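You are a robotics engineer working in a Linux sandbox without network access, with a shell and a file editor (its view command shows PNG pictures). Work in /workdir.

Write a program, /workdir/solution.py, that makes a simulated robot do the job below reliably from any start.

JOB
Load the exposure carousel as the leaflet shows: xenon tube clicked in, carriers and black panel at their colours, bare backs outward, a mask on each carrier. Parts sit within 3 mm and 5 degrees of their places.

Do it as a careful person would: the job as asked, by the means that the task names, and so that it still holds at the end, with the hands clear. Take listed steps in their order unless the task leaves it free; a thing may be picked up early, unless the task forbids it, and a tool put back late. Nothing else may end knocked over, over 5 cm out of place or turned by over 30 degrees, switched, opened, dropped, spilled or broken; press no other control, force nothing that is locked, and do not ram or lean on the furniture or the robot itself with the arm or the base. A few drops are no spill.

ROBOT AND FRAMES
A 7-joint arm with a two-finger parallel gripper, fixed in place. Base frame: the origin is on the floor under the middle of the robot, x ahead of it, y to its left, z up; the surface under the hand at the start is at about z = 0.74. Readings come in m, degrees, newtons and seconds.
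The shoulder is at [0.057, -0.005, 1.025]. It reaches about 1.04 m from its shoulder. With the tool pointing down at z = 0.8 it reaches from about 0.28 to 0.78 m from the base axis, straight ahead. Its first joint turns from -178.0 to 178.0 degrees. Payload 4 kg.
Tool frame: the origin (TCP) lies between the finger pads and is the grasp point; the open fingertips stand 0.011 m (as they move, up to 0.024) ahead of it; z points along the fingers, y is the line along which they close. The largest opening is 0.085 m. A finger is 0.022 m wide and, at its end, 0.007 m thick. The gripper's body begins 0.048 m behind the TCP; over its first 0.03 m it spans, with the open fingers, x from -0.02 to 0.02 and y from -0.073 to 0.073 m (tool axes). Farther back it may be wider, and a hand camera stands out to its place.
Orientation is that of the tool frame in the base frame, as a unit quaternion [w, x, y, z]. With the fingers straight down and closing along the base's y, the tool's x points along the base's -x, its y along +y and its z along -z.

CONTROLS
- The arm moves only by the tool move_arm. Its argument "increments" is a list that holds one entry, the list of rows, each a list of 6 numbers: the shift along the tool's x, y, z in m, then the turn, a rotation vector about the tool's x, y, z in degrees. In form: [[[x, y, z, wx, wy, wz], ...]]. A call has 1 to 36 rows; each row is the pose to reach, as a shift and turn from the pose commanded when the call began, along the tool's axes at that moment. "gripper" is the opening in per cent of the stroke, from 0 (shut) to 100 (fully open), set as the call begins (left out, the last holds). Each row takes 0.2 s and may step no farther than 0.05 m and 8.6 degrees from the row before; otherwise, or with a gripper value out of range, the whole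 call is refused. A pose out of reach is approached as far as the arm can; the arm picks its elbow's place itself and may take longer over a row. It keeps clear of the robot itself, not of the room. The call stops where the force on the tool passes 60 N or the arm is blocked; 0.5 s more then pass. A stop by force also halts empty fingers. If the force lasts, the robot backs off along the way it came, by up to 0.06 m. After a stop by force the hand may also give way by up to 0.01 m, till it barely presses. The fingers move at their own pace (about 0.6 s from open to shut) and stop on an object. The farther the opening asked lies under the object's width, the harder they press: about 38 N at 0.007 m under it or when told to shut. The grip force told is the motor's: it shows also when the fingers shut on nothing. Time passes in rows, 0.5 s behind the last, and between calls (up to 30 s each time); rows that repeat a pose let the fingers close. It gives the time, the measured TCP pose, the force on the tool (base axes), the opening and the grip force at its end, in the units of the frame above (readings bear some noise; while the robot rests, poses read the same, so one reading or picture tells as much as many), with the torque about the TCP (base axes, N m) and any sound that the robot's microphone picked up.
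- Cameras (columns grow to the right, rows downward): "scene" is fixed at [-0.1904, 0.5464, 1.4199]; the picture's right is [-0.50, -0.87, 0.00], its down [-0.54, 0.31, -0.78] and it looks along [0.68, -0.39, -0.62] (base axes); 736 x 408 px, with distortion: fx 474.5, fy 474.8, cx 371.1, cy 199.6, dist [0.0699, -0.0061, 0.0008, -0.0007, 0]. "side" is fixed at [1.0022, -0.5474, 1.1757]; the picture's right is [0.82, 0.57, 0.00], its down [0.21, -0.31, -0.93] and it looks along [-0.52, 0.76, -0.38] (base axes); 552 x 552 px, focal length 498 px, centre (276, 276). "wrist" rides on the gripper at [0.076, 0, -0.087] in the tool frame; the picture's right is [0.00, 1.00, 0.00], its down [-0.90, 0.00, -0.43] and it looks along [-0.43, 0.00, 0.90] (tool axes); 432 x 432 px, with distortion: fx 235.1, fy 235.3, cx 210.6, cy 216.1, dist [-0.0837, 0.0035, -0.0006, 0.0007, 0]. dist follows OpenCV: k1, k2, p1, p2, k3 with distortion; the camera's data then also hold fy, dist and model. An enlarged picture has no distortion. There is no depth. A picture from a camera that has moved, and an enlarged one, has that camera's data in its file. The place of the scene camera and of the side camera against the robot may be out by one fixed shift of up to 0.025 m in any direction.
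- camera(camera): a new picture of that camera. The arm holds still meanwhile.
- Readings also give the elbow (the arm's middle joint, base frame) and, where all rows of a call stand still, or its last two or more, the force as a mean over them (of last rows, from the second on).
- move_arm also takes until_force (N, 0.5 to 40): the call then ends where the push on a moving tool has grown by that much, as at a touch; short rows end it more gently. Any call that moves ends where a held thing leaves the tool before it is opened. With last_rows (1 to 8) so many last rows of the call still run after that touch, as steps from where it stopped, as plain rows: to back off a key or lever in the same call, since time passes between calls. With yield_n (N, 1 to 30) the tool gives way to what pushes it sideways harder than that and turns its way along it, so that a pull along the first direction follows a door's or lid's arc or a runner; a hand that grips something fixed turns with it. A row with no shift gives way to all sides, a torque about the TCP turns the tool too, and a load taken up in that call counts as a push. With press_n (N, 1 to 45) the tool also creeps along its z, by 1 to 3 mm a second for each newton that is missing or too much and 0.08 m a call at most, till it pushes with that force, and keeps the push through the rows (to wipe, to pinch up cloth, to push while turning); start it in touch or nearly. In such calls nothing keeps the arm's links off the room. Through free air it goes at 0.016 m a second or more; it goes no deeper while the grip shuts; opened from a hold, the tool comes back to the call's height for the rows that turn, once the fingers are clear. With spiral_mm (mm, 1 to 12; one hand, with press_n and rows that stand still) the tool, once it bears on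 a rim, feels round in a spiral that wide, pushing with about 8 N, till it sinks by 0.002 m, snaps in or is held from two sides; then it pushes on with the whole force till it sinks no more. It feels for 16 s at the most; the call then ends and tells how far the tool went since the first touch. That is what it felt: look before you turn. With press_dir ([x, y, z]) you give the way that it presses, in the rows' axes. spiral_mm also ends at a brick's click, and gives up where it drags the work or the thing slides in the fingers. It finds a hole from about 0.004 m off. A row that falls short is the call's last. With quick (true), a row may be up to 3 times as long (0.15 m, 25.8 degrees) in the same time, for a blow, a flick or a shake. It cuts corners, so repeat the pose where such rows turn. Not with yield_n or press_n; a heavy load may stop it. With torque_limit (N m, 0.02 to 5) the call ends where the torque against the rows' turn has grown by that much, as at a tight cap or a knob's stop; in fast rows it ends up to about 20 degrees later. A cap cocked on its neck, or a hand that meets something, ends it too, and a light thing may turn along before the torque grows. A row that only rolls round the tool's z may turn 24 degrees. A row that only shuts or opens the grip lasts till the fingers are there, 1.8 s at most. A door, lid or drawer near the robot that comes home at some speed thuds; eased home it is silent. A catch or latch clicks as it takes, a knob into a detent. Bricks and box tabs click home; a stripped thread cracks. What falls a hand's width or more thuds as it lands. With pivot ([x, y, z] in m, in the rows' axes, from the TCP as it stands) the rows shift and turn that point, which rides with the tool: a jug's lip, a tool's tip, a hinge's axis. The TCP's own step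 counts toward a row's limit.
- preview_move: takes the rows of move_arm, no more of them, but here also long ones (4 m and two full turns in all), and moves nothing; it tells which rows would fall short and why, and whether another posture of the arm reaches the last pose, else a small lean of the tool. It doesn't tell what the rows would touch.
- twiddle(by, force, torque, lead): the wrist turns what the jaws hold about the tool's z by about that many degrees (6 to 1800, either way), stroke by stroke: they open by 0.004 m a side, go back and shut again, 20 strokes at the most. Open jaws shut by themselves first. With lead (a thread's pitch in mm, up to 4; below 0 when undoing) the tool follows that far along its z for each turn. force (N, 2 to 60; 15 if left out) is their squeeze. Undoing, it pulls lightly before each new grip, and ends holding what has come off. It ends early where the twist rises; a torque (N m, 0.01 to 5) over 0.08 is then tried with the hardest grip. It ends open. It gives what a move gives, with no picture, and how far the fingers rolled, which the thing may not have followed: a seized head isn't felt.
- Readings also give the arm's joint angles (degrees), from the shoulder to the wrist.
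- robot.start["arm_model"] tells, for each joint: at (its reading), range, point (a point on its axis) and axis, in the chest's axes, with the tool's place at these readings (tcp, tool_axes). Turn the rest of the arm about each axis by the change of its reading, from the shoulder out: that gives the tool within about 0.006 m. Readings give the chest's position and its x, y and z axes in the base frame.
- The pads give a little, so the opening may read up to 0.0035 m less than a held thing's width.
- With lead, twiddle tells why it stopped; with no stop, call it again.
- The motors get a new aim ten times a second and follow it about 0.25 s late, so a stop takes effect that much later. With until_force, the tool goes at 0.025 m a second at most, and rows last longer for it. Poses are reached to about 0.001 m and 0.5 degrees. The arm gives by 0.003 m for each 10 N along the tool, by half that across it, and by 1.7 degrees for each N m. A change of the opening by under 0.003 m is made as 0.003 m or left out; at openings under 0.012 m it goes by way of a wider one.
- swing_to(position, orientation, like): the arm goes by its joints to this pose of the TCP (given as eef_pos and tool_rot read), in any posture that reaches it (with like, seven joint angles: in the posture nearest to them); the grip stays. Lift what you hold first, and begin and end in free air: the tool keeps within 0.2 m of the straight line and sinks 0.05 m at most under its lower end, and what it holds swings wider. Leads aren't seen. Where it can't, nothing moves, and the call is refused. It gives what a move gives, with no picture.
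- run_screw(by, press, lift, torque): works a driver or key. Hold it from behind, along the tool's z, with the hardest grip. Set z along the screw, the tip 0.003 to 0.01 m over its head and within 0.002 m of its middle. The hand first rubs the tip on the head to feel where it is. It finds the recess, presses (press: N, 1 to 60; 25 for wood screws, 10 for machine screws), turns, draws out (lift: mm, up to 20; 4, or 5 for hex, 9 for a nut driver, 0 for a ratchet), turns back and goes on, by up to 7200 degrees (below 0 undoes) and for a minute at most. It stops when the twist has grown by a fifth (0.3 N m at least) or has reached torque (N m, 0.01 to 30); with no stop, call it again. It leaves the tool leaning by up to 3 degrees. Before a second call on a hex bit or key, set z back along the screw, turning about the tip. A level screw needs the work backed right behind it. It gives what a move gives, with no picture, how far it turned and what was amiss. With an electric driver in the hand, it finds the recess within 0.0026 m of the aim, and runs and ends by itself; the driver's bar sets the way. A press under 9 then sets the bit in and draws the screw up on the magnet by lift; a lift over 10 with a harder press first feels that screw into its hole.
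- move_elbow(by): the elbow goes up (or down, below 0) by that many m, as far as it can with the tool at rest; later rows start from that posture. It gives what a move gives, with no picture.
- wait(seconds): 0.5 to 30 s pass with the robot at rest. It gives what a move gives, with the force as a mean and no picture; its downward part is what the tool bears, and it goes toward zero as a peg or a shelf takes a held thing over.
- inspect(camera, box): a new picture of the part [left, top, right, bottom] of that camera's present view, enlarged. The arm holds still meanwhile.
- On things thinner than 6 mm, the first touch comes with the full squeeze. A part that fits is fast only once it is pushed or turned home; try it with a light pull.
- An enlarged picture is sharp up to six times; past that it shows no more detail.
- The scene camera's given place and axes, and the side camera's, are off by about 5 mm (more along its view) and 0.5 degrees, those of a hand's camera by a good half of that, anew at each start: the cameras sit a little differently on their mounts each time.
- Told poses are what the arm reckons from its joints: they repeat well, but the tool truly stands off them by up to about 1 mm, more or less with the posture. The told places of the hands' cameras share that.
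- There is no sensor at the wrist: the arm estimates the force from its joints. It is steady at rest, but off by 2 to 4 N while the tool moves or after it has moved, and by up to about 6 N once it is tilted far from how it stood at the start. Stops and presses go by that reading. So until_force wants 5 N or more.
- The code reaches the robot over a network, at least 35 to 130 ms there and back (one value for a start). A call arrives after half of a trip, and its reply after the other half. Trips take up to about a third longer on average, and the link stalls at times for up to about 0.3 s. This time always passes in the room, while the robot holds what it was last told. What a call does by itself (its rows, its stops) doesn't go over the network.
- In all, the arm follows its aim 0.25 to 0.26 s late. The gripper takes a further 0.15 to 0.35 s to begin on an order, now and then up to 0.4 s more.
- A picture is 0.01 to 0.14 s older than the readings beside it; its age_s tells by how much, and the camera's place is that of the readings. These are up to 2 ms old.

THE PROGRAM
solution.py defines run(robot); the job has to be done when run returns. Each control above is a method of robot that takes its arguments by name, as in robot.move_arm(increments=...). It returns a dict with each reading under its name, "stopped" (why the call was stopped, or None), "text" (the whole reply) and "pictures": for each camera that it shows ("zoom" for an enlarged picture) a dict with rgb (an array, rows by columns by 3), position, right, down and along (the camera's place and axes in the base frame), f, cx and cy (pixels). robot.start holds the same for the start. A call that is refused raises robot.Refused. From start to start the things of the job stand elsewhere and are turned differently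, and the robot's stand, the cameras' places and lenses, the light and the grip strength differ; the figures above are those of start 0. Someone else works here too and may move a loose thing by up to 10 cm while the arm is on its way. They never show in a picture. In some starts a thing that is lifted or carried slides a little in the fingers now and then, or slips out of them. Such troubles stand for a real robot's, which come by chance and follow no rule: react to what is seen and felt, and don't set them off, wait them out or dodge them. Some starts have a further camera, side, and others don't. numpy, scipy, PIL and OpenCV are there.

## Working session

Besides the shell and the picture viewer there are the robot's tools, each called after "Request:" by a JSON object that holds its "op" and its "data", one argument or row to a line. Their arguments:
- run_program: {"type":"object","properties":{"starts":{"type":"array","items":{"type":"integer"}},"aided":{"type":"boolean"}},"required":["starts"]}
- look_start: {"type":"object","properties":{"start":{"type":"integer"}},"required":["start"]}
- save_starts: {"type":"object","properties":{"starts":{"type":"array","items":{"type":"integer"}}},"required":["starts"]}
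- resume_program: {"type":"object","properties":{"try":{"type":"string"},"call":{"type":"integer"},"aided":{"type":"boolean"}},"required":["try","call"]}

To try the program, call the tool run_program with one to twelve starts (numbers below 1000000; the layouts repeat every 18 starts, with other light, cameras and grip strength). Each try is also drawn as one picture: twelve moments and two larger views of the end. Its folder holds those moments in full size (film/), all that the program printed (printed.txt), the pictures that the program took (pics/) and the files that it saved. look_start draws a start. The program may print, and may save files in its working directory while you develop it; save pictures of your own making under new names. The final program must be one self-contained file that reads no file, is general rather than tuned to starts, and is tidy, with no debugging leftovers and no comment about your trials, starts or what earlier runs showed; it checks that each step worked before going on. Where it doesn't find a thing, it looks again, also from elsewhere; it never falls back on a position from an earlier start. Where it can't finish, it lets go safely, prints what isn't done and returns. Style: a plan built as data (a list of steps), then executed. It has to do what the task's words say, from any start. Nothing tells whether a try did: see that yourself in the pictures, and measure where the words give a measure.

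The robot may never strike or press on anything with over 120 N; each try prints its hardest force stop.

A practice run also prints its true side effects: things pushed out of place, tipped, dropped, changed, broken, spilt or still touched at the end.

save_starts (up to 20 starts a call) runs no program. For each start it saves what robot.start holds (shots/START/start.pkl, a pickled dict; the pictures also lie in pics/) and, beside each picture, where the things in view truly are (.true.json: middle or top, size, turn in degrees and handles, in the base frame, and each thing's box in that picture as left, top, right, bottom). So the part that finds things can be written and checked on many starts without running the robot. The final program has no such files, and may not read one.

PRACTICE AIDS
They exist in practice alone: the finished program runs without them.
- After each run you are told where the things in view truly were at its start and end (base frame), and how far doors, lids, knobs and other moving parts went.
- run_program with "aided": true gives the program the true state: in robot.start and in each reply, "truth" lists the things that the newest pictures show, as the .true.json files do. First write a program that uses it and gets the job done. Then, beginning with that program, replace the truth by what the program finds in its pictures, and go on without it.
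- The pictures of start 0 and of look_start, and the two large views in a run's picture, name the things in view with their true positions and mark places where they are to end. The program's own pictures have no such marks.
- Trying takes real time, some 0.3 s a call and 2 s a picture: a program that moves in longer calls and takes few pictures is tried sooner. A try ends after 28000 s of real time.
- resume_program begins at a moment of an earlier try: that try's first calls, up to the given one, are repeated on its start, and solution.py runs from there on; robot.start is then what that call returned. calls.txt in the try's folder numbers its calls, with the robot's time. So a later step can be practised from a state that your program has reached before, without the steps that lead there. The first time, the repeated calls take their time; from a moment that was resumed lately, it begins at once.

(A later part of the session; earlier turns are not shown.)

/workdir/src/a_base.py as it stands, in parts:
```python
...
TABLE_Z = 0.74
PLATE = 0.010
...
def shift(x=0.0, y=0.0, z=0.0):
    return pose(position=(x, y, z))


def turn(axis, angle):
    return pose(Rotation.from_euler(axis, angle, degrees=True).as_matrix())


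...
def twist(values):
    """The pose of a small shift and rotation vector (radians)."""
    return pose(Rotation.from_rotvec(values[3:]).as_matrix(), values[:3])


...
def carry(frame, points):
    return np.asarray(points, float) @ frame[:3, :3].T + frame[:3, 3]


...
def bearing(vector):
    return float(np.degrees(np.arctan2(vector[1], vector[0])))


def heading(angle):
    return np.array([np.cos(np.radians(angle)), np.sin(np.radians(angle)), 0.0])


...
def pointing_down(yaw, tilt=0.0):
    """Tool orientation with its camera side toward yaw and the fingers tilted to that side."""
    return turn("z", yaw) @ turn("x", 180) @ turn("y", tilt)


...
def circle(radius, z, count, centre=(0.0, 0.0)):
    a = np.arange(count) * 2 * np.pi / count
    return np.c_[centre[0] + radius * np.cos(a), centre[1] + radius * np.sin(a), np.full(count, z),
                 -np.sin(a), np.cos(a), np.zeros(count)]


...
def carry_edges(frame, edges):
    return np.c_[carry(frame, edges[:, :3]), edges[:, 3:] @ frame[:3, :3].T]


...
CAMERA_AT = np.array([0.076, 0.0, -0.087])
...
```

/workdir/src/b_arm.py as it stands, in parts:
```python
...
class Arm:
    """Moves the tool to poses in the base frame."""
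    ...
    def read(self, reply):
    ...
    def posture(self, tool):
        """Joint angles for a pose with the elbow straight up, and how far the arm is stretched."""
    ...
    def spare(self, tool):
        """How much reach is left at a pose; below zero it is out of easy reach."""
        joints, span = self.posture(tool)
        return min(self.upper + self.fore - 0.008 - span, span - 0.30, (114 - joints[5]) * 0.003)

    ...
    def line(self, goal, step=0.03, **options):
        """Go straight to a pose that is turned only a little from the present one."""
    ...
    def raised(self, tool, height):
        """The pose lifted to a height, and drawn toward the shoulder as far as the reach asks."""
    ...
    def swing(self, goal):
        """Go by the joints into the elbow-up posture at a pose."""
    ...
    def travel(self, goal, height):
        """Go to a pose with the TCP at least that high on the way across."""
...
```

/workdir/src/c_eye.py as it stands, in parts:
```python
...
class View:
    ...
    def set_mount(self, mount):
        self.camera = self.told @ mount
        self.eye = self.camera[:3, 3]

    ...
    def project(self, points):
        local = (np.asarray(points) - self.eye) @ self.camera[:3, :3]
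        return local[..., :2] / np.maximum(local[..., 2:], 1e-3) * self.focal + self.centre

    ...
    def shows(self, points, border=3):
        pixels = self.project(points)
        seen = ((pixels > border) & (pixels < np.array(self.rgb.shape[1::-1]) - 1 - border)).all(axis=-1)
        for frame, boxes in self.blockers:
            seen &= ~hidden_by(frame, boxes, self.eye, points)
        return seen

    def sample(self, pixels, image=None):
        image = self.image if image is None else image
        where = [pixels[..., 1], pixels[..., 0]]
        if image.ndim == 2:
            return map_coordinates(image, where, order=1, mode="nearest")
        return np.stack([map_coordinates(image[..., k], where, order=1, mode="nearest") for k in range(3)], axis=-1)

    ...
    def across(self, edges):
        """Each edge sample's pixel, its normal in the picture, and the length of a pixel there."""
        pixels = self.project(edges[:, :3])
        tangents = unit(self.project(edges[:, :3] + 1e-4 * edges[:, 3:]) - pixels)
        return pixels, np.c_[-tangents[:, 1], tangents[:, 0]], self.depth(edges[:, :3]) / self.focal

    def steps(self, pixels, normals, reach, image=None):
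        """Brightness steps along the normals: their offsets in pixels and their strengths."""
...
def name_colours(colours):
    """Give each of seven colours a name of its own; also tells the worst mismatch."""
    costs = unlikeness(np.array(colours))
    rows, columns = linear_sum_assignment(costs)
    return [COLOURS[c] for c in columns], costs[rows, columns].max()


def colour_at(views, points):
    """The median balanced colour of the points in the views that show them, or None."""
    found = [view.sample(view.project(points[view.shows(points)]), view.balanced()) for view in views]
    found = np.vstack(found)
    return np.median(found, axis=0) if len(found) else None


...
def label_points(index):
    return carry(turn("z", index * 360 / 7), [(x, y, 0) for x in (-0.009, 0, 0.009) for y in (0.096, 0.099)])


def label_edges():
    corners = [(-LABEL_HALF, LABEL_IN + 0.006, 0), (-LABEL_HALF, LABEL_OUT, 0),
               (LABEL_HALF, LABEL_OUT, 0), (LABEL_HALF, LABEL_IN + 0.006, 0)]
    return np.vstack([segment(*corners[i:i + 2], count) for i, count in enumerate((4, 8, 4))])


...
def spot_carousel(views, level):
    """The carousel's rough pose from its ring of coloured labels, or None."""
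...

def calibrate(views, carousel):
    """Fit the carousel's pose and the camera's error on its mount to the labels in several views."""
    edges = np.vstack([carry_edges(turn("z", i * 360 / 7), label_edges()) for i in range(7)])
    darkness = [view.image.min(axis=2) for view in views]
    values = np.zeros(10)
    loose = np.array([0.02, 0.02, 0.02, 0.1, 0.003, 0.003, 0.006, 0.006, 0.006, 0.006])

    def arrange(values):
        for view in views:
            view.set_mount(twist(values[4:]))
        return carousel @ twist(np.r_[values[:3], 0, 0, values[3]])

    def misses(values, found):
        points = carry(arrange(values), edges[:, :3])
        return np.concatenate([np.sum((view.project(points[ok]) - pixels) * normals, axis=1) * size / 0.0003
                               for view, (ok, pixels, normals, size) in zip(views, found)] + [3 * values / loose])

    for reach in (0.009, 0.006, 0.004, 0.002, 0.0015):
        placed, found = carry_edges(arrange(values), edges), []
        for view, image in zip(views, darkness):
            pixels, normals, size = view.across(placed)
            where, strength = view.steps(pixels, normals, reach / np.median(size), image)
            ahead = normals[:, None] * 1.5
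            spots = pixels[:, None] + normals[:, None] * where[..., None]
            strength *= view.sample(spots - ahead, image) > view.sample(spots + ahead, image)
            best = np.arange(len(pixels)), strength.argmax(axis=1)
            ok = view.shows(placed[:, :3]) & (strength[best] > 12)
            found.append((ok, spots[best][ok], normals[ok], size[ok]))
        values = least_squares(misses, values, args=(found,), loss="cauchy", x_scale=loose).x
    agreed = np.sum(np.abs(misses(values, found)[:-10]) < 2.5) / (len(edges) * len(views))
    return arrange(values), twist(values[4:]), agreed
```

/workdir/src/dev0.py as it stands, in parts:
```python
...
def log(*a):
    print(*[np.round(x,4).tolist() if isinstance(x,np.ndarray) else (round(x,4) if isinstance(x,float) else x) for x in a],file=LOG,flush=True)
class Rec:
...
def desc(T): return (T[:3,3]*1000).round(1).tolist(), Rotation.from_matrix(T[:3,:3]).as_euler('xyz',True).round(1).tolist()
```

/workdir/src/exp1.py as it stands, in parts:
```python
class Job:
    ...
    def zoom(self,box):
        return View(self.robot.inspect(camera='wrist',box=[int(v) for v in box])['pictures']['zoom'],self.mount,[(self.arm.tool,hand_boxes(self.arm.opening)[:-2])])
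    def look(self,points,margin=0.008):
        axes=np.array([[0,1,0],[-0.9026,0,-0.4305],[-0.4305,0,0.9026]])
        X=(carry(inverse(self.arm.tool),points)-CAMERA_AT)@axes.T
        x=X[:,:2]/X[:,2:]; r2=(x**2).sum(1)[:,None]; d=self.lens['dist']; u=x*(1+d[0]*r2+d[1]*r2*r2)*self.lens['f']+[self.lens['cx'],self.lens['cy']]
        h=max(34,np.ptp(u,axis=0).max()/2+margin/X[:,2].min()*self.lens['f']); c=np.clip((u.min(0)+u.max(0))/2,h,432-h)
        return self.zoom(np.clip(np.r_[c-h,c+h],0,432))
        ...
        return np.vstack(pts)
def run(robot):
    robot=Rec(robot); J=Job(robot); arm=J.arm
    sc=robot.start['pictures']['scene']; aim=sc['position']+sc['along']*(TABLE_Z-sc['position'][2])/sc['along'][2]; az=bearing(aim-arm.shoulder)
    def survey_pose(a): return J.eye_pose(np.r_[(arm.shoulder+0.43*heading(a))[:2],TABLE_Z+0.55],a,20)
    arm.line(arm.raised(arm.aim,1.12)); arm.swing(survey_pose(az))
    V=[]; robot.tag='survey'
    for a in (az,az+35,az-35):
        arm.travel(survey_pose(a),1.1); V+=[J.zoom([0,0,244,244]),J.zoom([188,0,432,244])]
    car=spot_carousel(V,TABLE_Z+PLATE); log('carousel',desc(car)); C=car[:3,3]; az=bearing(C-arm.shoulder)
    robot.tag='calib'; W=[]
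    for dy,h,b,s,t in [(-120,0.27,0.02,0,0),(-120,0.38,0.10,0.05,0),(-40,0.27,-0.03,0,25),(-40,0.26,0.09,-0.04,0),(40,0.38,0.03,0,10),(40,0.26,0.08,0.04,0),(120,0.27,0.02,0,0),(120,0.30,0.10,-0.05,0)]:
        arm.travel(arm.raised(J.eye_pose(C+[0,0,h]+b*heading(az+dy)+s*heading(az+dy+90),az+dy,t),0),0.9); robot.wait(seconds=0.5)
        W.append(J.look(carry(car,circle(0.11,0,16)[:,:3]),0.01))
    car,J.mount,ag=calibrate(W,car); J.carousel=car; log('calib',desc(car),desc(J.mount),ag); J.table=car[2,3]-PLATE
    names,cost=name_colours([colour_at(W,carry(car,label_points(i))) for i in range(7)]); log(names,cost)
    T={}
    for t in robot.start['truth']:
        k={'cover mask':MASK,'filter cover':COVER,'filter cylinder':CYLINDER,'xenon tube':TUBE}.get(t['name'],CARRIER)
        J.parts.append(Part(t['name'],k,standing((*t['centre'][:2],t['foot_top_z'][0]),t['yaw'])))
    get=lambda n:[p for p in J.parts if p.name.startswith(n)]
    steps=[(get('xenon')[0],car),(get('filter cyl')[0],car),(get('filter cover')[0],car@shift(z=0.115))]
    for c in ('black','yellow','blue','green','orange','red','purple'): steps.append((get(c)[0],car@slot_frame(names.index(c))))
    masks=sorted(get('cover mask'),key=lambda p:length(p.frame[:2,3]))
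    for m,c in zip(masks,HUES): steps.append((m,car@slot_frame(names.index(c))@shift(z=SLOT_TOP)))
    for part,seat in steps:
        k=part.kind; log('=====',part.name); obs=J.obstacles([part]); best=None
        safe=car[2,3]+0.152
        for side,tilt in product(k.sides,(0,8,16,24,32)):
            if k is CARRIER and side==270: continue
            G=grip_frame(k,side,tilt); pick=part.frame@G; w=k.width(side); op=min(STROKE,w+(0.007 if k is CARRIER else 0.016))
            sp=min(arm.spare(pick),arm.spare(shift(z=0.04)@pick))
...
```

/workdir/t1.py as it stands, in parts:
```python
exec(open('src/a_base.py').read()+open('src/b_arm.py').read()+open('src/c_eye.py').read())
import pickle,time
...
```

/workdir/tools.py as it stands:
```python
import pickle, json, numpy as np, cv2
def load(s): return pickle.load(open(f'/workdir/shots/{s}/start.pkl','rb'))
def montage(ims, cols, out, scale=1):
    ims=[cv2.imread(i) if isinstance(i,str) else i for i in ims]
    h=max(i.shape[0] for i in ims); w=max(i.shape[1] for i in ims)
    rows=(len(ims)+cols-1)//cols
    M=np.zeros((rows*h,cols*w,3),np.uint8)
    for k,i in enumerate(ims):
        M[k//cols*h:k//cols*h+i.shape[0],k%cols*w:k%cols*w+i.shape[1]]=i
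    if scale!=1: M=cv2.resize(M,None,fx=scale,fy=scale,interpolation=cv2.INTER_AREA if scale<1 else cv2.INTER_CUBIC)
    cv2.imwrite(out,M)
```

View /workdir/m1.png

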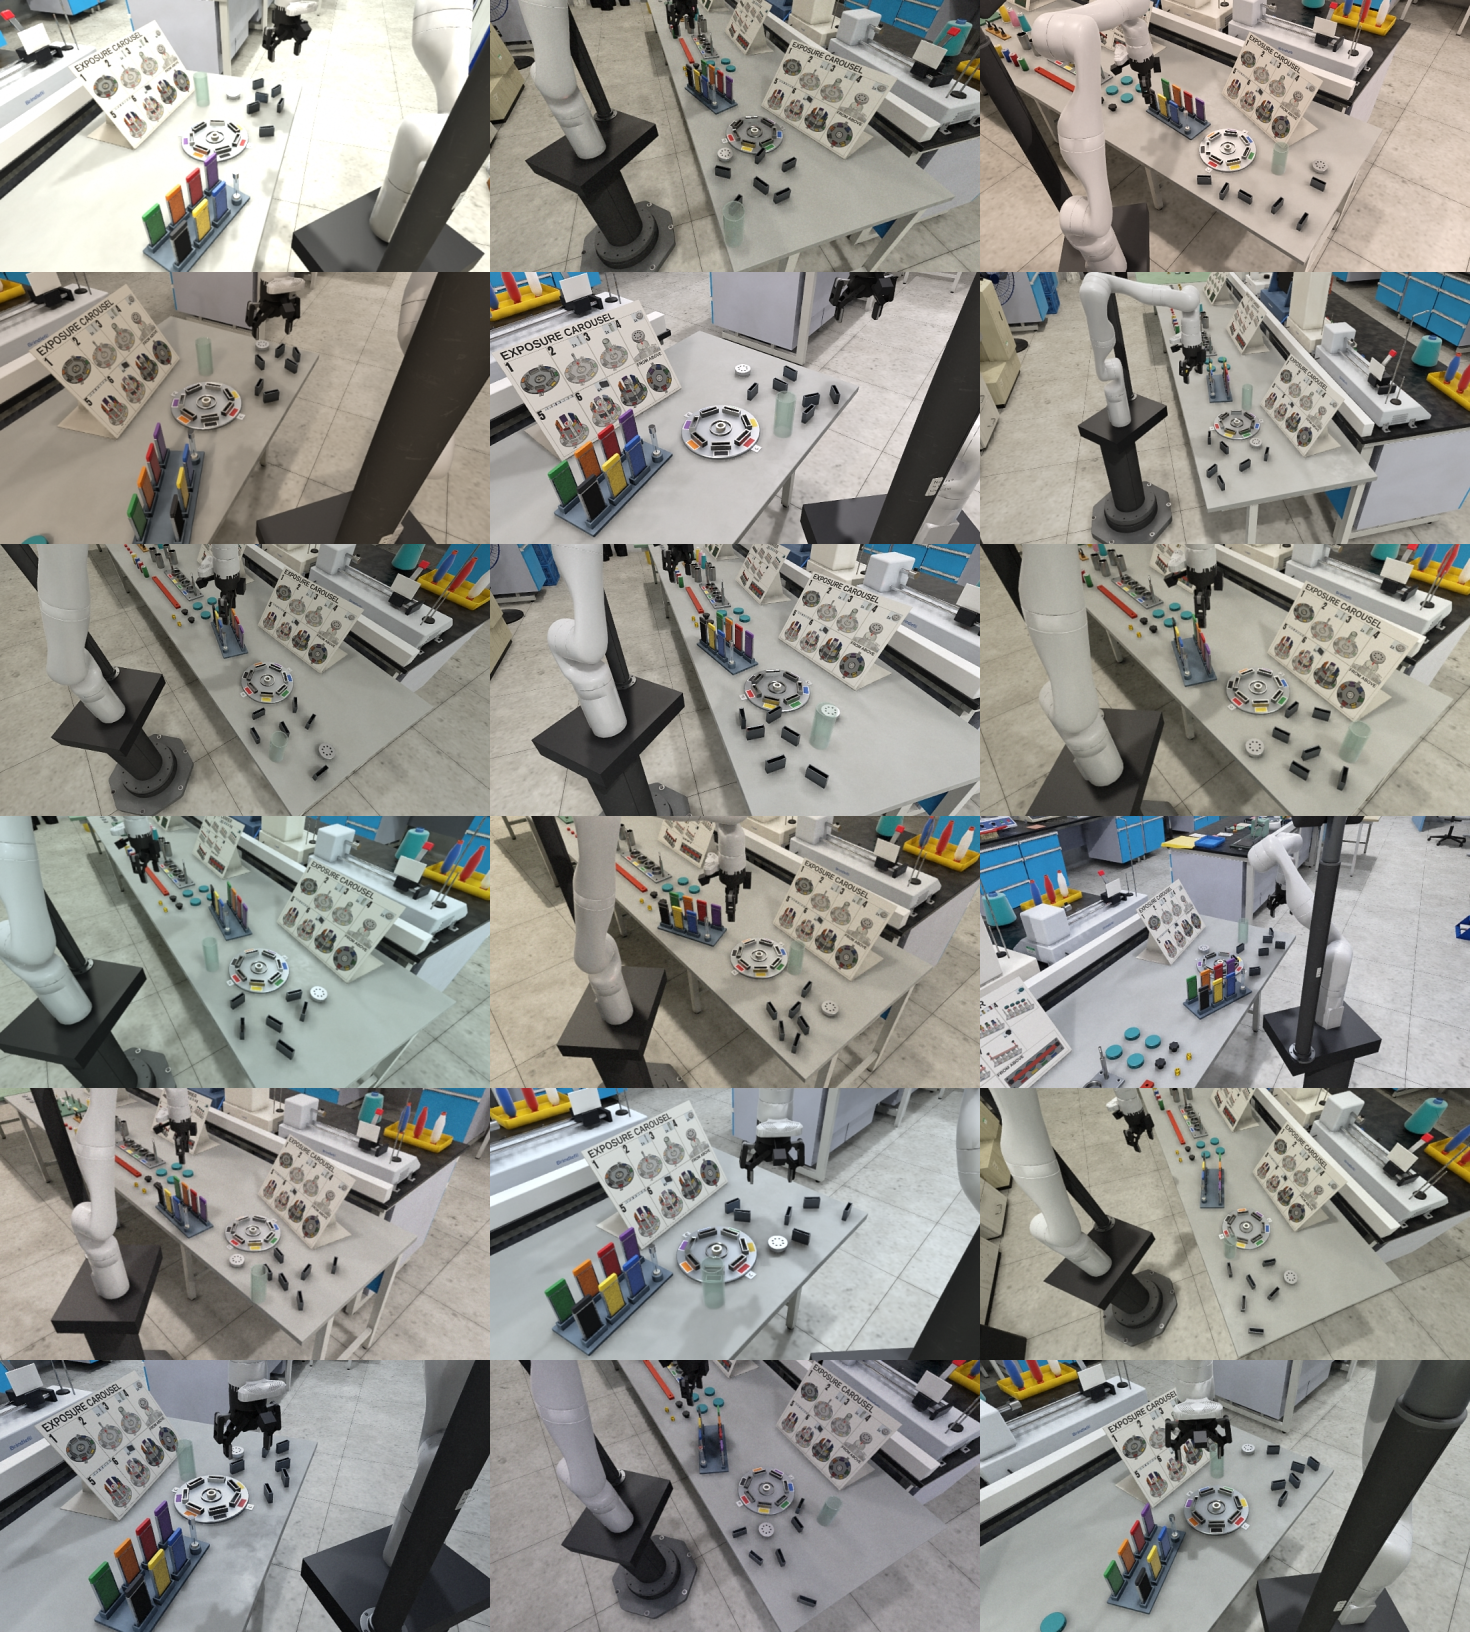

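```bash
cd /workdir; cat > t3.py <<'E'
exec(open('t1.py').read().split("if __name__")[0])
class R: pass
r=R(); r.start=load(0); a=Arm(r)
def eye_pose(eye,yaw,tilt=0):
    R=pointing_down(yaw,tilt); return shift(*(np.array(eye)-R[:3,:3]@CAMERA_AT))@R
for rad,h,t in [(0.43,.55,20),(0.36,.52,25),(0.38,.50,25),(0.40,.48,28),(0.36,.45,32),(0.40,0.55,25)]:
    p=eye_pose([0.06+rad,0,0.74+h],0,t); print(rad,h,t,a.posture(p),a.spare(p),p[:3,3])
print(a.shoulder,a.upper,a.fore,a.hand,r.start['arm_model']['range'])
print([np.round(Arm(type('R',(),dict(start=load(s)))).shoulder,3).tolist() for s in range(18)])
E
python3 t3.py
```

```text
0.43 0.55 20 (array([ 0.0406, -4.1798,  0.    , 88.9678,  0.0143, 75.2119, -0.0418]), 0.5298673348424918) 0.1163641757133491 [ 0.4483 -0.      1.1823]
0.36 0.52 25 (array([  0.0581, -16.194 ,   0.    , 106.0865,   0.0271,  65.1076,  -0.0641]), 0.4501708096278325) 0.14667731443328344 [ 0.3879 -0.      1.149 ]
0.38 0.5 25 (array([  0.0528, -13.2393,   0.    , 107.785 ,   0.0256,  60.4542,  -0.0605]), 0.44175547420626654) 0.14175547420626655 [ 0.4079 -0.      1.129 ]
0.4 0.48 28 (array([  0.0502, -11.0697,   0.    , 111.5198,   0.0301,  51.5499,  -0.063 ]), 0.42296942622149214) 0.12296942622149215 [ 0.4337 -0.      1.1075]
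0.36 0.45 32 (array([  0.0645, -17.151 ,   0.    , 123.499 ,   0.0514,  41.652 ,  -0.0931]), 0.36043307374345024) 0.06043307374345025 [ 0.4017 -0.      1.0759]
0.4 0.55 25 (array([  0.0483, -10.4972,   0.    ,  96.6797,   0.0219,  68.8174,  -0.0517]), 0.49518165500400657) 0.1355477448673215 [ 0.4279 -0.      1.179 ]
[ 0.06   -0.0002  1.0248] 0.42084207251652006 0.3144576601070484 0.30950001615508843 [[-175.0, 175.0], [-126.0, 126.0], [-175.0, 175.0], [2.0, 145.0], [-175.0, 175.0], [-117.0, 117.0], [-175.0, 175.0]]
[[0.06, -0.0, 1.025], [0.06, 0.0, 1.025], [0.06, -0.0, 1.025], [0.06, 0.0, 1.025], [0.06, -0.0, 1.025], [0.06, 0.0, 1.025], [0.06, 0.0, 1.025], [0.06, -0.0, 1.025], [0.06, 0.0, 1.025], [0.06, 0.0, 1.025], [0.06, 0.0, 1.025], [0.06, 0.0, 1.025], [0.06, 0.0, 1.025], [0.06, 0.0, 1.025], [0.06, 0.0, 1.025], [0.06, 0.0, 1.025], [0.06, -0.0, 1.025], [0.06, 0.0, 1.025]]
```

```bash
cd /workdir; python3 - <<'E'
s=open('src/c_eye.py').read()
old=s[s.index('def calibrate'):]
new='''def calibrate(views, carousel):
    """Fit the carousel's place on the bench and the camera's error on its mount to the labels."""
    edges = np.vstack([carry_edges(turn("z", i * 360 / 7), label_edges()) for i in range(7)])
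    darkness = [view.image.min(axis=2) for view in views]
    values = np.zeros(9)
    loose = np.array([0.02, 0.02, 0.1, 0.003, 0.003, 0.006, 0.006, 0.006, 0.006])

    def arrange(values):
        for view in views:
            view.set_mount(twist(values[3:]))
        return carousel @ twist(np.r_[values[:2], 0, 0, 0, values[2]])

    def misses(values, found):
        points = carry(arrange(values), edges[:, :3])
        return np.concatenate([np.sum((view.project(points[ok]) - pixels) * normals, axis=1) * size / 0.0003
                               for view, (ok, pixels, normals, size) in zip(views, found)] + [3 * values / loose])

    for reach in (0.009, 0.006, 0.004, 0.002, 0.0015):
        placed, found = carry_edges(arrange(values), edges), []
        for view, image in zip(views, darkness):
            pixels, normals, size = view.across(placed)
            where, strength = view.steps(pixels, normals, reach / np.median(size), image)
            ahead = normals[:, None] * 1.5
            spots = pixels[:, None] + normals[:, None] * where[..., None]
            strength *= view.sample(spots - ahead, image) > view.sample(spots + ahead, image)
            best = np.arange(len(pixels)), strength.argmax(axis=1)
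            ok = view.shows(placed[:, :3]) & (strength[best] > 12)
            found.append((ok, spots[best][ok], normals[ok], size[ok]))
        values = least_squares(misses, values, args=(found,), loss="cauchy", x_scale=loose).x
    agreed = np.sum(np.abs(misses(values, found)[:-len(values)]) < 2.5) / (len(edges) * len(views))
    return arrange(values), twist(values[3:]), agreed
'''
open('src/c_eye.py','w').write(s.replace(old,new))
e=open('src/exp1.py').read()
head=e[:e.index("def run(robot)")]
open('src/exp2.py','w').write(head+'''def run(robot):
    robot=Rec(robot); J=Job(robot); arm=J.arm
    json.dump(robot.start['truth'],open('truth0.json','w'))
    sc=robot.start['pictures']['scene']; aim=sc['position']+sc['along']*(TABLE_Z-sc['position'][2])/sc['along'][2]; az=bearing(aim-arm.shoulder)
    def survey_pose(a): return J.eye_pose(np.r_[(arm.shoulder+0.38*heading(a))[:2],TABLE_Z+0.50],a,25)
    arm.line(arm.raised(arm.aim,1.12)); arm.swing(survey_pose(az))
    robot.tag='first'
    for a in (az,az+30,az-30):
        arm.travel(survey_pose(a),1.1); V=[J.zoom([0,0,280,280]),J.zoom([152,0,432,280])]
        car=spot_carousel(V,TABLE_Z+PLATE)
        if car is not None: break
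    log('carousel',a-az,desc(car)); C=car[:3,3]; az=bearing(C-arm.shoulder)
    robot.tag='survey'
    for d in (42,16,-12,-40):
        arm.travel(survey_pose(az+d),1.1); robot.wait(seconds=0.5); J.zoom([0,0,280,280]); J.zoom([152,0,432,280])
    robot.tag='calib'; W=[]
    for dy,h,b,s,t in [(-120,0.27,0.02,0,0),(-120,0.38,0.10,0.05,0),(-40,0.27,-0.03,0,25),(-40,0.26,0.09,-0.04,0),(40,0.38,0.03,0,10),(40,0.26,0.08,0.04,0),(120,0.27,0.02,0,0),(120,0.30,0.10,-0.05,0)]:
        arm.travel(arm.raised(J.eye_pose(C+[0,0,h]+b*heading(az+dy)+s*heading(az+dy+90),az+dy,t),0),0.9); robot.wait(seconds=0.5)
        W.append(J.look(carry(car,circle(0.11,0,16)[:,:3]),0.01))
    car,J.mount,ag=calibrate(W,car); J.carousel=car; log('calib',desc(car),desc(J.mount),ag)
    names,cost=name_colours([colour_at(W,carry(car,label_points(i))) for i in range(7)]); log(names,cost)
    np.savez('calib.npz',car=car,mount=J.mount)
''')
E
cat src/a_base.py src/b_arm.py src/c_eye.py src/d_parts.py src/dev0.py src/exp2.py > solution.py; python3 -c "import solution"
```

```text
(no output)
```

Request:
{"op": "run_program", "data": {
  "starts": [0,1,2,3,5,6,7,9,11,13],
  "aided": true
}}

```text
start 0: the program ran to its end; ended at 57 s after 46 calls; force stops 0; side effects: none; picture: runs/007_start0/film.png
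truly, at the start (base frame, m): red specimen carrier middle [0.35, 0.389, 0.81], turned -64.0 degrees; cover mask middle [0.665, 0.032, 0.759], turned 93.0 degrees; yellow specimen carrier middle [0.249, 0.413, 0.81], turned -64.0 degrees; cover mask middle [0.628, -0.066, 0.759], turned -52.0 degrees; green specimen carrier middle [0.291, 0.508, 0.81], turned -64.0 degrees; cover mask middle [0.723, -0.11, 0.759], turned -71.0 degrees; blue specimen carrier middle [0.278, 0.354, 0.81], turned -64.0 degrees; cover mask middle [0.517, 0.067, 0.759], turned 69.0 degrees; purple specimen carrier middle [0.379, 0.33, 0.81], turned -64.0 degrees; cover mask middle [0.711, -0.033, 0.759], turned 40.0 degrees; orange specimen carrier middle [0.321, 0.448, 0.81], turned -64.0 degrees; cover mask middle [0.809, -0.077, 0.759], turned -87.0 degrees; black panel middle [0.22, 0.472, 0.81], turned -64.0 degrees; filter cylinder middle [0.813, 0.173, 0.802], turned -89.0 degrees; filter cover middle [0.799, 0.047, 0.75], turned 139.0 degrees; xenon tube middle [0.308, 0.295, 0.806], turned -64.0 degrees
truly, at the end (base frame, m): red specimen carrier middle [0.35, 0.389, 0.81], turned -64.0 degrees; cover mask middle [0.665, 0.032, 0.759], turned 93.0 degrees; yellow specimen carrier middle [0.249, 0.413, 0.81], turned -64.0 degrees; cover mask middle [0.628, -0.066, 0.759], turned -52.0 degrees; green specimen carrier middle [0.291, 0.508, 0.81], turned -64.0 degrees; cover mask middle [0.723, -0.11, 0.759], turned -71.0 degrees; blue specimen carrier middle [0.278, 0.354, 0.81], turned -64.0 degrees; cover mask middle [0.517, 0.067, 0.759], turned 69.0 degrees; purple specimen carrier middle [0.379, 0.33, 0.81], turned -64.0 degrees; cover mask middle [0.711, -0.033, 0.759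], turned 40.0 degrees; orange specimen carrier middle [0.321, 0.448, 0.81], turned -64.0 degrees; cover mask middle [0.809, -0.077, 0.759], turned -87.0 degrees; black panel middle [0.22, 0.472, 0.81], turned -64.0 degrees; filter cylinder middle [0.813, 0.173, 0.802], turned -89.0 degrees; filter cover middle [0.799, 0.047, 0.75], turned 139.0 degrees; xenon tube middle [0.308, 0.295, 0.806], turned -64.0 degrees

start 1: the program ran to its end; ended at 52 s after 46 calls; force stops 0; side effects: none; picture: runs/007_start1/film.png
truly, at the start (base frame, m): red specimen carrier middle [0.302, 0.515, 0.81], turned -26.0 degrees; cover mask middle [0.537, 0.099, 0.759], turned -171.0 degrees; yellow specimen carrier middle [0.208, 0.472, 0.81], turned -26.0 degrees; cover mask middle [0.737, 0.097, 0.759], turned -127.0 degrees; green specimen carrier middle [0.184, 0.572, 0.81], turned -26.0 degrees; cover mask middle [0.668, 0.103, 0.759], turned -18.0 degrees; blue specimen carrier middle [0.267, 0.443, 0.81], turned -26.0 degrees; cover mask middle [0.618, 0.221, 0.759], turned 81.0 degrees; purple specimen carrier middle [0.362, 0.486, 0.81], turned -26.0 degrees; cover mask middle [0.72, 0.226, 0.759], turned 59.0 degrees; orange specimen carrier middle [0.243, 0.543, 0.81], turned -26.0 degrees; cover mask middle [0.628, 0.008, 0.759], turned -99.0 degrees; black panel middle [0.149, 0.5, 0.81], turned -26.0 degrees; filter cylinder middle [0.662, -0.072, 0.802], turned 20.0 degrees; filter cover middle [0.504, 0.178, 0.75], turned 165.0 degrees; xenon tube middle [0.327, 0.414, 0.806], turned -26.0 degrees
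truly, at the end (base frame, m): red specimen carrier middle [0.302, 0.515, 0.81], turned -26.0 degrees; cover mask middle [0.537, 0.099, 0.759], turned -171.0 degrees; yellow specimen carrier middle [0.208, 0.472, 0.81], turned -26.0 degrees; cover mask middle [0.737, 0.097, 0.759], turned -127.0 degrees; green specimen carrier middle [0.184, 0.572, 0.81], turned -26.0 degrees; cover mask middle [0.668, 0.103, 0.759], turned -18.0 degrees; blue specimen carrier middle [0.267, 0.443, 0.81], turned -26.0 degrees; cover mask middle [0.618, 0.221, 0.759], turned 81.0 degrees; purple specimen carrier middle [0.362, 0.486, 0.81], turned -26.0 degrees; cover mask middle [0.72, 0.226, 0.759], turned 59.0 degrees; orange specimen carrier middle [0.243, 0.543, 0.81], turned -26.0 degrees; cover mask middle [0.628, 0.008, 0.759], turned -99.0 degrees; black panel middle [0.149, 0.5, 0.81], turned -26.0 degrees; filter cylinder middle [0.662, -0.072, 0.802], turned 20.0 degrees; filter cover middle [0.504, 0.178, 0.75], turned 165.0 degrees; xenon tube middle [0.327, 0.414, 0.806], turned -26.0 degrees

start 2: the program ran to its end; ended at 56 s after 46 calls; force stops 0; side effects: none; picture: runs/007_start2/film.png
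truly, at the start (base frame, m): red specimen carrier middle [0.351, 0.624, 0.81], turned -49.0 degrees; cover mask middle [0.498, 0.169, 0.759], turned -44.0 degrees; yellow specimen carrier middle [0.247, 0.622, 0.81], turned -49.0 degrees; cover mask middle [0.597, 0.117, 0.759], turned -141.0 degrees; green specimen carrier middle [0.265, 0.724, 0.81], turned -49.0 degrees; cover mask middle [0.661, 0.046, 0.759], turned -136.0 degrees; blue specimen carrier middle [0.29, 0.572, 0.81], turned -49.0 degrees; cover mask middle [0.369, 0.265, 0.759], turned 169.0 degrees; purple specimen carrier middle [0.394, 0.574, 0.81], turned -49.0 degrees; cover mask middle [0.431, 0.204, 0.759], turned -126.0 degrees; orange specimen carrier middle [0.308, 0.674, 0.81], turned -49.0 degrees; cover mask middle [0.761, 0.18, 0.759], turned -43.0 degrees; black panel middle [0.204, 0.672, 0.81], turned -49.0 degrees; filter cylinder middle [0.645, 0.28, 0.802], turned 1.0 degrees; filter cover middle [0.798, 0.262, 0.75], turned 108.0 degrees; xenon tube middle [0.333, 0.522, 0.806], turned -49.0 degrees
truly, at the end (base frame, m): red specimen carrier middle [0.351, 0.624, 0.81], turned -49.0 degrees; cover mask middle [0.498, 0.169, 0.759], turned -44.0 degrees; yellow specimen carrier middle [0.247, 0.622, 0.81], turned -49.0 degrees; cover mask middle [0.597, 0.117, 0.759], turned -141.0 degrees; green specimen carrier middle [0.265, 0.724, 0.81], turned -49.0 degrees; cover mask middle [0.661, 0.046, 0.759], turned -136.0 degrees; blue specimen carrier middle [0.29, 0.572, 0.81], turned -49.0 degrees; cover mask middle [0.369, 0.265, 0.759], turned 169.0 degrees; purple specimen carrier middle [0.394, 0.574, 0.81], turned -49.0 degrees; cover mask middle [0.431, 0.204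, 0.759], turned -126.0 degrees; orange specimen carrier middle [0.308, 0.674, 0.81], turned -49.0 degrees; cover mask middle [0.761, 0.18, 0.759], turned -43.0 degrees; black panel middle [0.204, 0.672, 0.81], turned -49.0 degrees; filter cylinder middle [0.645, 0.28, 0.802], turned 1.0 degrees; filter cover middle [0.798, 0.262, 0.75], turned 108.0 degrees; xenon tube middle [0.333, 0.522, 0.806], turned -49.0 degrees

start 3: the program ran to its end; ended at 55 s after 46 calls; force stops 0; side effects: none; picture: runs/007_start3/film.png
truly, at the start (base frame, m): red specimen carrier middle [0.333, 0.411, 0.81], turned -21.0 degrees; cover mask middle [0.597, 0.047, 0.759], turned 140.0 degrees; yellow specimen carrier middle [0.243, 0.359, 0.81], turned -21.0 degrees; cover mask middle [0.673, -0.103, 0.759], turned -158.0 degrees; green specimen carrier middle [0.21, 0.457, 0.81], turned -21.0 degrees; cover mask middle [0.734, -0.152, 0.759], turned 173.0 degrees; blue specimen carrier middle [0.305, 0.336, 0.81], turned -21.0 degrees; cover mask middle [0.54, 0.028, 0.759], turned 90.0 degrees; purple specimen carrier middle [0.395, 0.388, 0.81], turned -21.0 degrees; cover mask middle [0.731, -0.005, 0.759], turned 8.0 degrees; orange specimen carrier middle [0.271, 0.434, 0.81], turned -21.0 degrees; cover mask middle [0.779, -0.105, 0.759], turned 126.0 degrees; black panel middle [0.181, 0.382, 0.81], turned -21.0 degrees; filter cylinder middle [0.762, 0.189, 0.802], turned -36.0 degrees; filter cover middle [0.844, -0.058, 0.75], turned -138.0 degrees; xenon tube middle [0.367, 0.313, 0.806], turned -21.0 degrees
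truly, at the end (base frame, m): red specimen carrier middle [0.333, 0.411, 0.81], turned -21.0 degrees; cover mask middle [0.597, 0.047, 0.759], turned 140.0 degrees; yellow specimen carrier middle [0.243, 0.359, 0.81], turned -21.0 degrees; cover mask middle [0.673, -0.103, 0.759], turned -158.0 degrees; green specimen carrier middle [0.21, 0.457, 0.81], turned -21.0 degrees; cover mask middle [0.734, -0.152, 0.759], turned 173.0 degrees; blue specimen carrier middle [0.305, 0.336, 0.81], turned -21.0 degrees; cover mask middle [0.54, 0.028, 0.759], turned 90.0 degrees; purple specimen carrier middle [0.395, 0.388, 0.81], turned -21.0 degrees; cover mask middle [0.731, -0.005, 0.759], turned 8.0 degrees; orange specimen carrier middle [0.271, 0.434, 0.81], turned -21.0 degrees; cover mask middle [0.779, -0.105, 0.759], turned 126.0 degrees; black panel middle [0.181, 0.382, 0.81], turned -21.0 degrees; filter cylinder middle [0.762, 0.189, 0.802], turned -36.0 degrees; filter cover middle [0.844, -0.058, 0.75], turned -138.0 degrees; xenon tube middle [0.367, 0.313, 0.806], turned -21.0 degrees

start 5: the program ran to its end; ended at 55 s after 45 calls; force stops 0; side effects: none; picture: runs/007_start5/film.png
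truly, at the start (base frame, m): red specimen carrier middle [0.354, 0.492, 0.81], turned -53.0 degrees; cover mask middle [0.5, 0.101, 0.759], turned -58.0 degrees; yellow specimen carrier middle [0.251, 0.496, 0.81], turned -53.0 degrees; cover mask middle [0.622, -0.065, 0.759], turned -99.0 degrees; green specimen carrier middle [0.274, 0.597, 0.81], turned -53.0 degrees; cover mask middle [0.72, 0.032, 0.759], turned -111.0 degrees; blue specimen carrier middle [0.291, 0.443, 0.81], turned -53.0 degrees; cover mask middle [0.591, 0.078, 0.759], turned -24.0 degrees; purple specimen carrier middle [0.394, 0.44, 0.81], turned -53.0 degrees; cover mask middle [0.766, 0.139, 0.759], turned 106.0 degrees; orange specimen carrier middle [0.314, 0.544, 0.81], turned -53.0 degrees; cover mask middle [0.686, -0.1, 0.759], turned -37.0 degrees; black panel middle [0.211, 0.548, 0.81], turned -53.0 degrees; filter cylinder middle [0.518, 0.418, 0.802], turned -167.0 degrees; filter cover middle [0.691, 0.185, 0.75], turned -3.0 degrees; xenon tube middle [0.331, 0.391, 0.806], turned -53.0 degrees
truly, at the end (base frame, m): red specimen carrier middle [0.354, 0.492, 0.81], turned -53.0 degrees; cover mask middle [0.5, 0.101, 0.759], turned -58.0 degrees; yellow specimen carrier middle [0.251, 0.496, 0.81], turned -53.0 degrees; cover mask middle [0.622, -0.065, 0.759], turned -99.0 degrees; green specimen carrier middle [0.274, 0.597, 0.81], turned -53.0 degrees; cover mask middle [0.72, 0.032, 0.759], turned -111.0 degrees; blue specimen carrier middle [0.291, 0.443, 0.81], turned -53.0 degrees; cover mask middle [0.591, 0.078, 0.759], turned -24.0 degrees; purple specimen carrier middle [0.394, 0.44, 0.81], turned -53.0 degrees; cover mask middle [0.766, 0.139, 0.759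], turned 106.0 degrees; orange specimen carrier middle [0.314, 0.544, 0.81], turned -53.0 degrees; cover mask middle [0.686, -0.1, 0.759], turned -37.0 degrees; black panel middle [0.211, 0.548, 0.81], turned -53.0 degrees; filter cylinder middle [0.518, 0.418, 0.802], turned -167.0 degrees; filter cover middle [0.691, 0.185, 0.75], turned -3.0 degrees; xenon tube middle [0.331, 0.391, 0.806], turned -53.0 degrees

start 6: the program ran to its end; ended at 59 s after 46 calls; force stops 0; side effects: none; picture: runs/007_start6/film.png
truly, at the start (base frame, m): red specimen carrier middle [0.439, 0.495, 0.81], turned -60.0 degrees; cover mask middle [0.61, 0.094, 0.759], turned 40.0 degrees; yellow specimen carrier middle [0.336, 0.513, 0.81], turned -60.0 degrees; cover mask middle [0.614, 0.004, 0.759], turned 129.0 degrees; green specimen carrier middle [0.373, 0.61, 0.81], turned -60.0 degrees; cover mask middle [0.841, -0.078, 0.759], turned 47.0 degrees; blue specimen carrier middle [0.369, 0.456, 0.81], turned -60.0 degrees; cover mask middle [0.742, 0.161, 0.759], turned 96.0 degrees; purple specimen carrier middle [0.471, 0.438, 0.81], turned -60.0 degrees; cover mask middle [0.804, 0.1, 0.759], turned 65.0 degrees; orange specimen carrier middle [0.406, 0.552, 0.81], turned -60.0 degrees; cover mask middle [0.713, 0.048, 0.759], turned -56.0 degrees; black panel middle [0.304, 0.57, 0.81], turned -60.0 degrees; filter cylinder middle [0.695, -0.042, 0.802], turned 6.0 degrees; filter cover middle [0.862, 0.001, 0.75], turned 42.0 degrees; xenon tube middle [0.401, 0.398, 0.806], turned -60.0 degrees
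truly, at the end (base frame, m): red specimen carrier middle [0.439, 0.495, 0.81], turned -60.0 degrees; cover mask middle [0.61, 0.094, 0.759], turned 40.0 degrees; yellow specimen carrier middle [0.336, 0.513, 0.81], turned -60.0 degrees; cover mask middle [0.614, 0.004, 0.759], turned 129.0 degrees; green specimen carrier middle [0.373, 0.61, 0.81], turned -60.0 degrees; cover mask middle [0.841, -0.078, 0.759], turned 47.0 degrees; blue specimen carrier middle [0.369, 0.456, 0.81], turned -60.0 degrees; cover mask middle [0.742, 0.161, 0.759], turned 96.0 degrees; purple specimen carrier middle [0.471, 0.438, 0.81], turned -60.0 degrees; cover mask middle [0.804, 0.1, 0.759], turned 65.0 degrees; orange specimen carrier middle [0.406, 0.552, 0.81], turned -60.0 degrees; cover mask middle [0.713, 0.048, 0.759], turned -56.0 degrees; black panel middle [0.304, 0.57, 0.81], turned -60.0 degrees; filter cylinder middle [0.695, -0.042, 0.802], turned 6.0 degrees; filter cover middle [0.862, 0.001, 0.75], turned 42.0 degrees; xenon tube middle [0.401, 0.398, 0.806], turned -60.0 degrees

start 7: the program ran to its end; ended at 52 s after 45 calls; force stops 0; side effects: none; picture: runs/007_start7/film.png
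truly, at the start (base frame, m): red specimen carrier middle [0.227, 0.515, 0.81], turned -28.0 degrees; cover mask middle [0.459, 0.148, 0.759], turned -139.0 degrees; yellow specimen carrier middle [0.131, 0.475, 0.81], turned -28.0 degrees; cover mask middle [0.403, 0.181, 0.759], turned -56.0 degrees; green specimen carrier middle [0.11, 0.576, 0.81], turned -28.0 degrees; cover mask middle [0.545, 0.075, 0.759], turned 48.0 degrees; blue specimen carrier middle [0.189, 0.444, 0.81], turned -28.0 degrees; cover mask middle [0.481, 0.238, 0.759], turned 63.0 degrees; purple specimen carrier middle [0.285, 0.484, 0.81], turned -28.0 degrees; cover mask middle [0.551, 0.179, 0.759], turned -15.0 degrees; orange specimen carrier middle [0.168, 0.546, 0.81], turned -28.0 degrees; cover mask middle [0.645, 0.088, 0.759], turned -12.0 degrees; black panel middle [0.072, 0.506, 0.81], turned -28.0 degrees; filter cylinder middle [0.624, 0.211, 0.802], turned -165.0 degrees; filter cover middle [0.628, 0.33, 0.75], turned 34.0 degrees; xenon tube middle [0.248, 0.413, 0.806], turned -28.0 degrees
truly, at the end (base frame, m): red specimen carrier middle [0.227, 0.515, 0.81], turned -28.0 degrees; cover mask middle [0.459, 0.148, 0.759], turned -139.0 degrees; yellow specimen carrier middle [0.131, 0.475, 0.81], turned -28.0 degrees; cover mask middle [0.403, 0.181, 0.759], turned -56.0 degrees; green specimen carrier middle [0.11, 0.576, 0.81], turned -28.0 degrees; cover mask middle [0.545, 0.075, 0.759], turned 48.0 degrees; blue specimen carrier middle [0.189, 0.444, 0.81], turned -28.0 degrees; cover mask middle [0.481, 0.238, 0.759], turned 63.0 degrees; purple specimen carrier middle [0.285, 0.484, 0.81], turned -28.0 degrees; cover mask middle [0.551, 0.179, 0.759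], turned -15.0 degrees; orange specimen carrier middle [0.168, 0.546, 0.81], turned -28.0 degrees; cover mask middle [0.645, 0.088, 0.759], turned -12.0 degrees; black panel middle [0.072, 0.506, 0.81], turned -28.0 degrees; filter cylinder middle [0.624, 0.211, 0.802], turned -165.0 degrees; filter cover middle [0.628, 0.33, 0.75], turned 34.0 degrees; xenon tube middle [0.248, 0.413, 0.806], turned -28.0 degrees

start 9: the program ran to its end; ended at 53 s after 46 calls; force stops 0; side effects: none; picture: runs/007_start9/film.png
truly, at the start (base frame, m): red specimen carrier middle [0.444, 0.572, 0.81], turned -55.0 degrees; cover mask middle [0.546, 0.133, 0.759], turned -128.0 degrees; yellow specimen carrier middle [0.34, 0.58, 0.81], turned -55.0 degrees; cover mask middle [0.673, 0.077, 0.759], turned 157.0 degrees; green specimen carrier middle [0.368, 0.68, 0.81], turned -55.0 degrees; cover mask middle [0.713, 0.006, 0.759], turned -27.0 degrees; blue specimen carrier middle [0.378, 0.526, 0.81], turned -55.0 degrees; cover mask middle [0.72, 0.197, 0.759], turned 30.0 degrees; purple specimen carrier middle [0.481, 0.518, 0.81], turned -55.0 degrees; cover mask middle [0.584, 0.041, 0.759], turned -78.0 degrees; orange specimen carrier middle [0.406, 0.626, 0.81], turned -55.0 degrees; cover mask middle [0.756, 0.142, 0.759], turned -98.0 degrees; black panel middle [0.303, 0.635, 0.81], turned -55.0 degrees; filter cylinder middle [0.411, 0.277, 0.802], turned -21.0 degrees; filter cover middle [0.8, 0.226, 0.75], turned -56.0 degrees; xenon tube middle [0.416, 0.472, 0.806], turned -55.0 degrees
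truly, at the end (base frame, m): red specimen carrier middle [0.444, 0.572, 0.81], turned -55.0 degrees; cover mask middle [0.546, 0.133, 0.759], turned -128.0 degrees; yellow specimen carrier middle [0.34, 0.58, 0.81], turned -55.0 degrees; cover mask middle [0.673, 0.077, 0.759], turned 157.0 degrees; green specimen carrier middle [0.368, 0.68, 0.81], turned -55.0 degrees; cover mask middle [0.713, 0.006, 0.759], turned -27.0 degrees; blue specimen carrier middle [0.378, 0.526, 0.81], turned -55.0 degrees; cover mask middle [0.72, 0.197, 0.759], turned 30.0 degrees; purple specimen carrier middle [0.481, 0.518, 0.81], turned -55.0 degrees; cover mask middle [0.584, 0.041, 0.759], turned -78.0 degrees; orange specimen carrier middle [0.406, 0.626, 0.81], turned -55.0 degrees; cover mask middle [0.756, 0.142, 0.759], turned -98.0 degrees; black panel middle [0.303, 0.635, 0.81], turned -55.0 degrees; filter cylinder middle [0.411, 0.277, 0.802], turned -21.0 degrees; filter cover middle [0.8, 0.226, 0.75], turned -56.0 degrees; xenon tube middle [0.416, 0.472, 0.806], turned -55.0 degrees

start 11: the program ran to its end; ended at 57 s after 46 calls; force stops 0; side effects: none; picture: runs/007_start11/film.png
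truly, at the start (base frame, m): red specimen carrier middle [0.367, 0.333, 0.81], turned -70.0 degrees; cover mask middle [0.427, 0.142, 0.759], turned 84.0 degrees; yellow specimen carrier middle [0.269, 0.367, 0.81], turned -70.0 degrees; cover mask middle [0.675, -0.036, 0.759], turned 69.0 degrees; green specimen carrier middle [0.322, 0.457, 0.81], turned -70.0 degrees; cover mask middle [0.602, -0.072, 0.759], turned -119.0 degrees; blue specimen carrier middle [0.292, 0.305, 0.81], turned -70.0 degrees; cover mask middle [0.567, 0.035, 0.759], turned 82.0 degrees; purple specimen carrier middle [0.39, 0.271, 0.81], turned -70.0 degrees; cover mask middle [0.637, 0.13, 0.759], turned -58.0 degrees; orange specimen carrier middle [0.344, 0.395, 0.81], turned -70.0 degrees; cover mask middle [0.735, -0.085, 0.759], turned 168.0 degrees; black panel middle [0.247, 0.429, 0.81], turned -70.0 degrees; filter cylinder middle [0.728, 0.081, 0.802], turned 9.0 degrees; filter cover middle [0.704, 0.301, 0.75], turned 136.0 degrees; xenon tube middle [0.314, 0.243, 0.806], turned -70.0 degrees
truly, at the end (base frame, m): red specimen carrier middle [0.367, 0.333, 0.81], turned -70.0 degrees; cover mask middle [0.427, 0.142, 0.759], turned 84.0 degrees; yellow specimen carrier middle [0.269, 0.367, 0.81], turned -70.0 degrees; cover mask middle [0.675, -0.036, 0.759], turned 69.0 degrees; green specimen carrier middle [0.322, 0.457, 0.81], turned -70.0 degrees; cover mask middle [0.602, -0.072, 0.759], turned -119.0 degrees; blue specimen carrier middle [0.292, 0.305, 0.81], turned -70.0 degrees; cover mask middle [0.567, 0.035, 0.759], turned 82.0 degrees; purple specimen carrier middle [0.39, 0.271, 0.81], turned -70.0 degrees; cover mask middle [0.637, 0.13, 0.759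], turned -58.0 degrees; orange specimen carrier middle [0.344, 0.395, 0.81], turned -70.0 degrees; cover mask middle [0.735, -0.085, 0.759], turned 168.0 degrees; black panel middle [0.247, 0.429, 0.81], turned -70.0 degrees; filter cylinder middle [0.728, 0.081, 0.802], turned 9.0 degrees; filter cover middle [0.704, 0.301, 0.75], turned 136.0 degrees; xenon tube middle [0.314, 0.243, 0.806], turned -70.0 degrees

start 13: the program ran to its end; ended at 59 s after 46 calls; force stops 0; side effects: none; picture: runs/007_start13/film.png
truly, at the start (base frame, m): red specimen carrier middle [0.386, 0.663, 0.81], turned -37.0 degrees; cover mask middle [0.513, 0.164, 0.759], turned -123.0 degrees; yellow specimen carrier middle [0.285, 0.638, 0.81], turned -37.0 degrees; cover mask middle [0.672, 0.096, 0.759], turned -93.0 degrees; green specimen carrier middle [0.28, 0.742, 0.81], turned -37.0 degrees; cover mask middle [0.619, -0.002, 0.759], turned -34.0 degrees; blue specimen carrier middle [0.338, 0.599, 0.81], turned -37.0 degrees; cover mask middle [0.674, 0.351, 0.759], turned -59.0 degrees; purple specimen carrier middle [0.439, 0.624, 0.81], turned -37.0 degrees; cover mask middle [0.622, 0.324, 0.759], turned 76.0 degrees; orange specimen carrier middle [0.333, 0.702, 0.81], turned -37.0 degrees; cover mask middle [0.612, 0.183, 0.759], turned -21.0 degrees; black panel middle [0.232, 0.678, 0.81], turned -37.0 degrees; filter cylinder middle [0.318, 0.418, 0.802], turned 4.0 degrees; filter cover middle [0.494, 0.234, 0.75], turned -24.0 degrees; xenon tube middle [0.391, 0.56, 0.806], turned -37.0 degrees
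truly, at the end (base frame, m): red specimen carrier middle [0.386, 0.663, 0.81], turned -37.0 degrees; cover mask middle [0.513, 0.164, 0.759], turned -123.0 degrees; yellow specimen carrier middle [0.285, 0.638, 0.81], turned -37.0 degrees; cover mask middle [0.672, 0.096, 0.759], turned -93.0 degrees; green specimen carrier middle [0.28, 0.742, 0.81], turned -37.0 degrees; cover mask middle [0.619, -0.002, 0.759], turned -34.0 degrees; blue specimen carrier middle [0.338, 0.599, 0.81], turned -37.0 degrees; cover mask middle [0.674, 0.351, 0.759], turned -59.0 degrees; purple specimen carrier middle [0.439, 0.624, 0.81], turned -37.0 degrees; cover mask middle [0.622, 0.324, 0.759], turned 76.0 degrees; orange specimen carrier middle [0.333, 0.702, 0.81], turned -37.0 degrees; cover mask middle [0.612, 0.183, 0.759], turned -21.0 degrees; black panel middle [0.232, 0.678, 0.81], turned -37.0 degrees; filter cylinder middle [0.318, 0.418, 0.802], turned 4.0 degrees; filter cover middle [0.494, 0.234, 0.75], turned -24.0 degrees; xenon tube middle [0.391, 0.56, 0.806], turned -37.0 degrees
```

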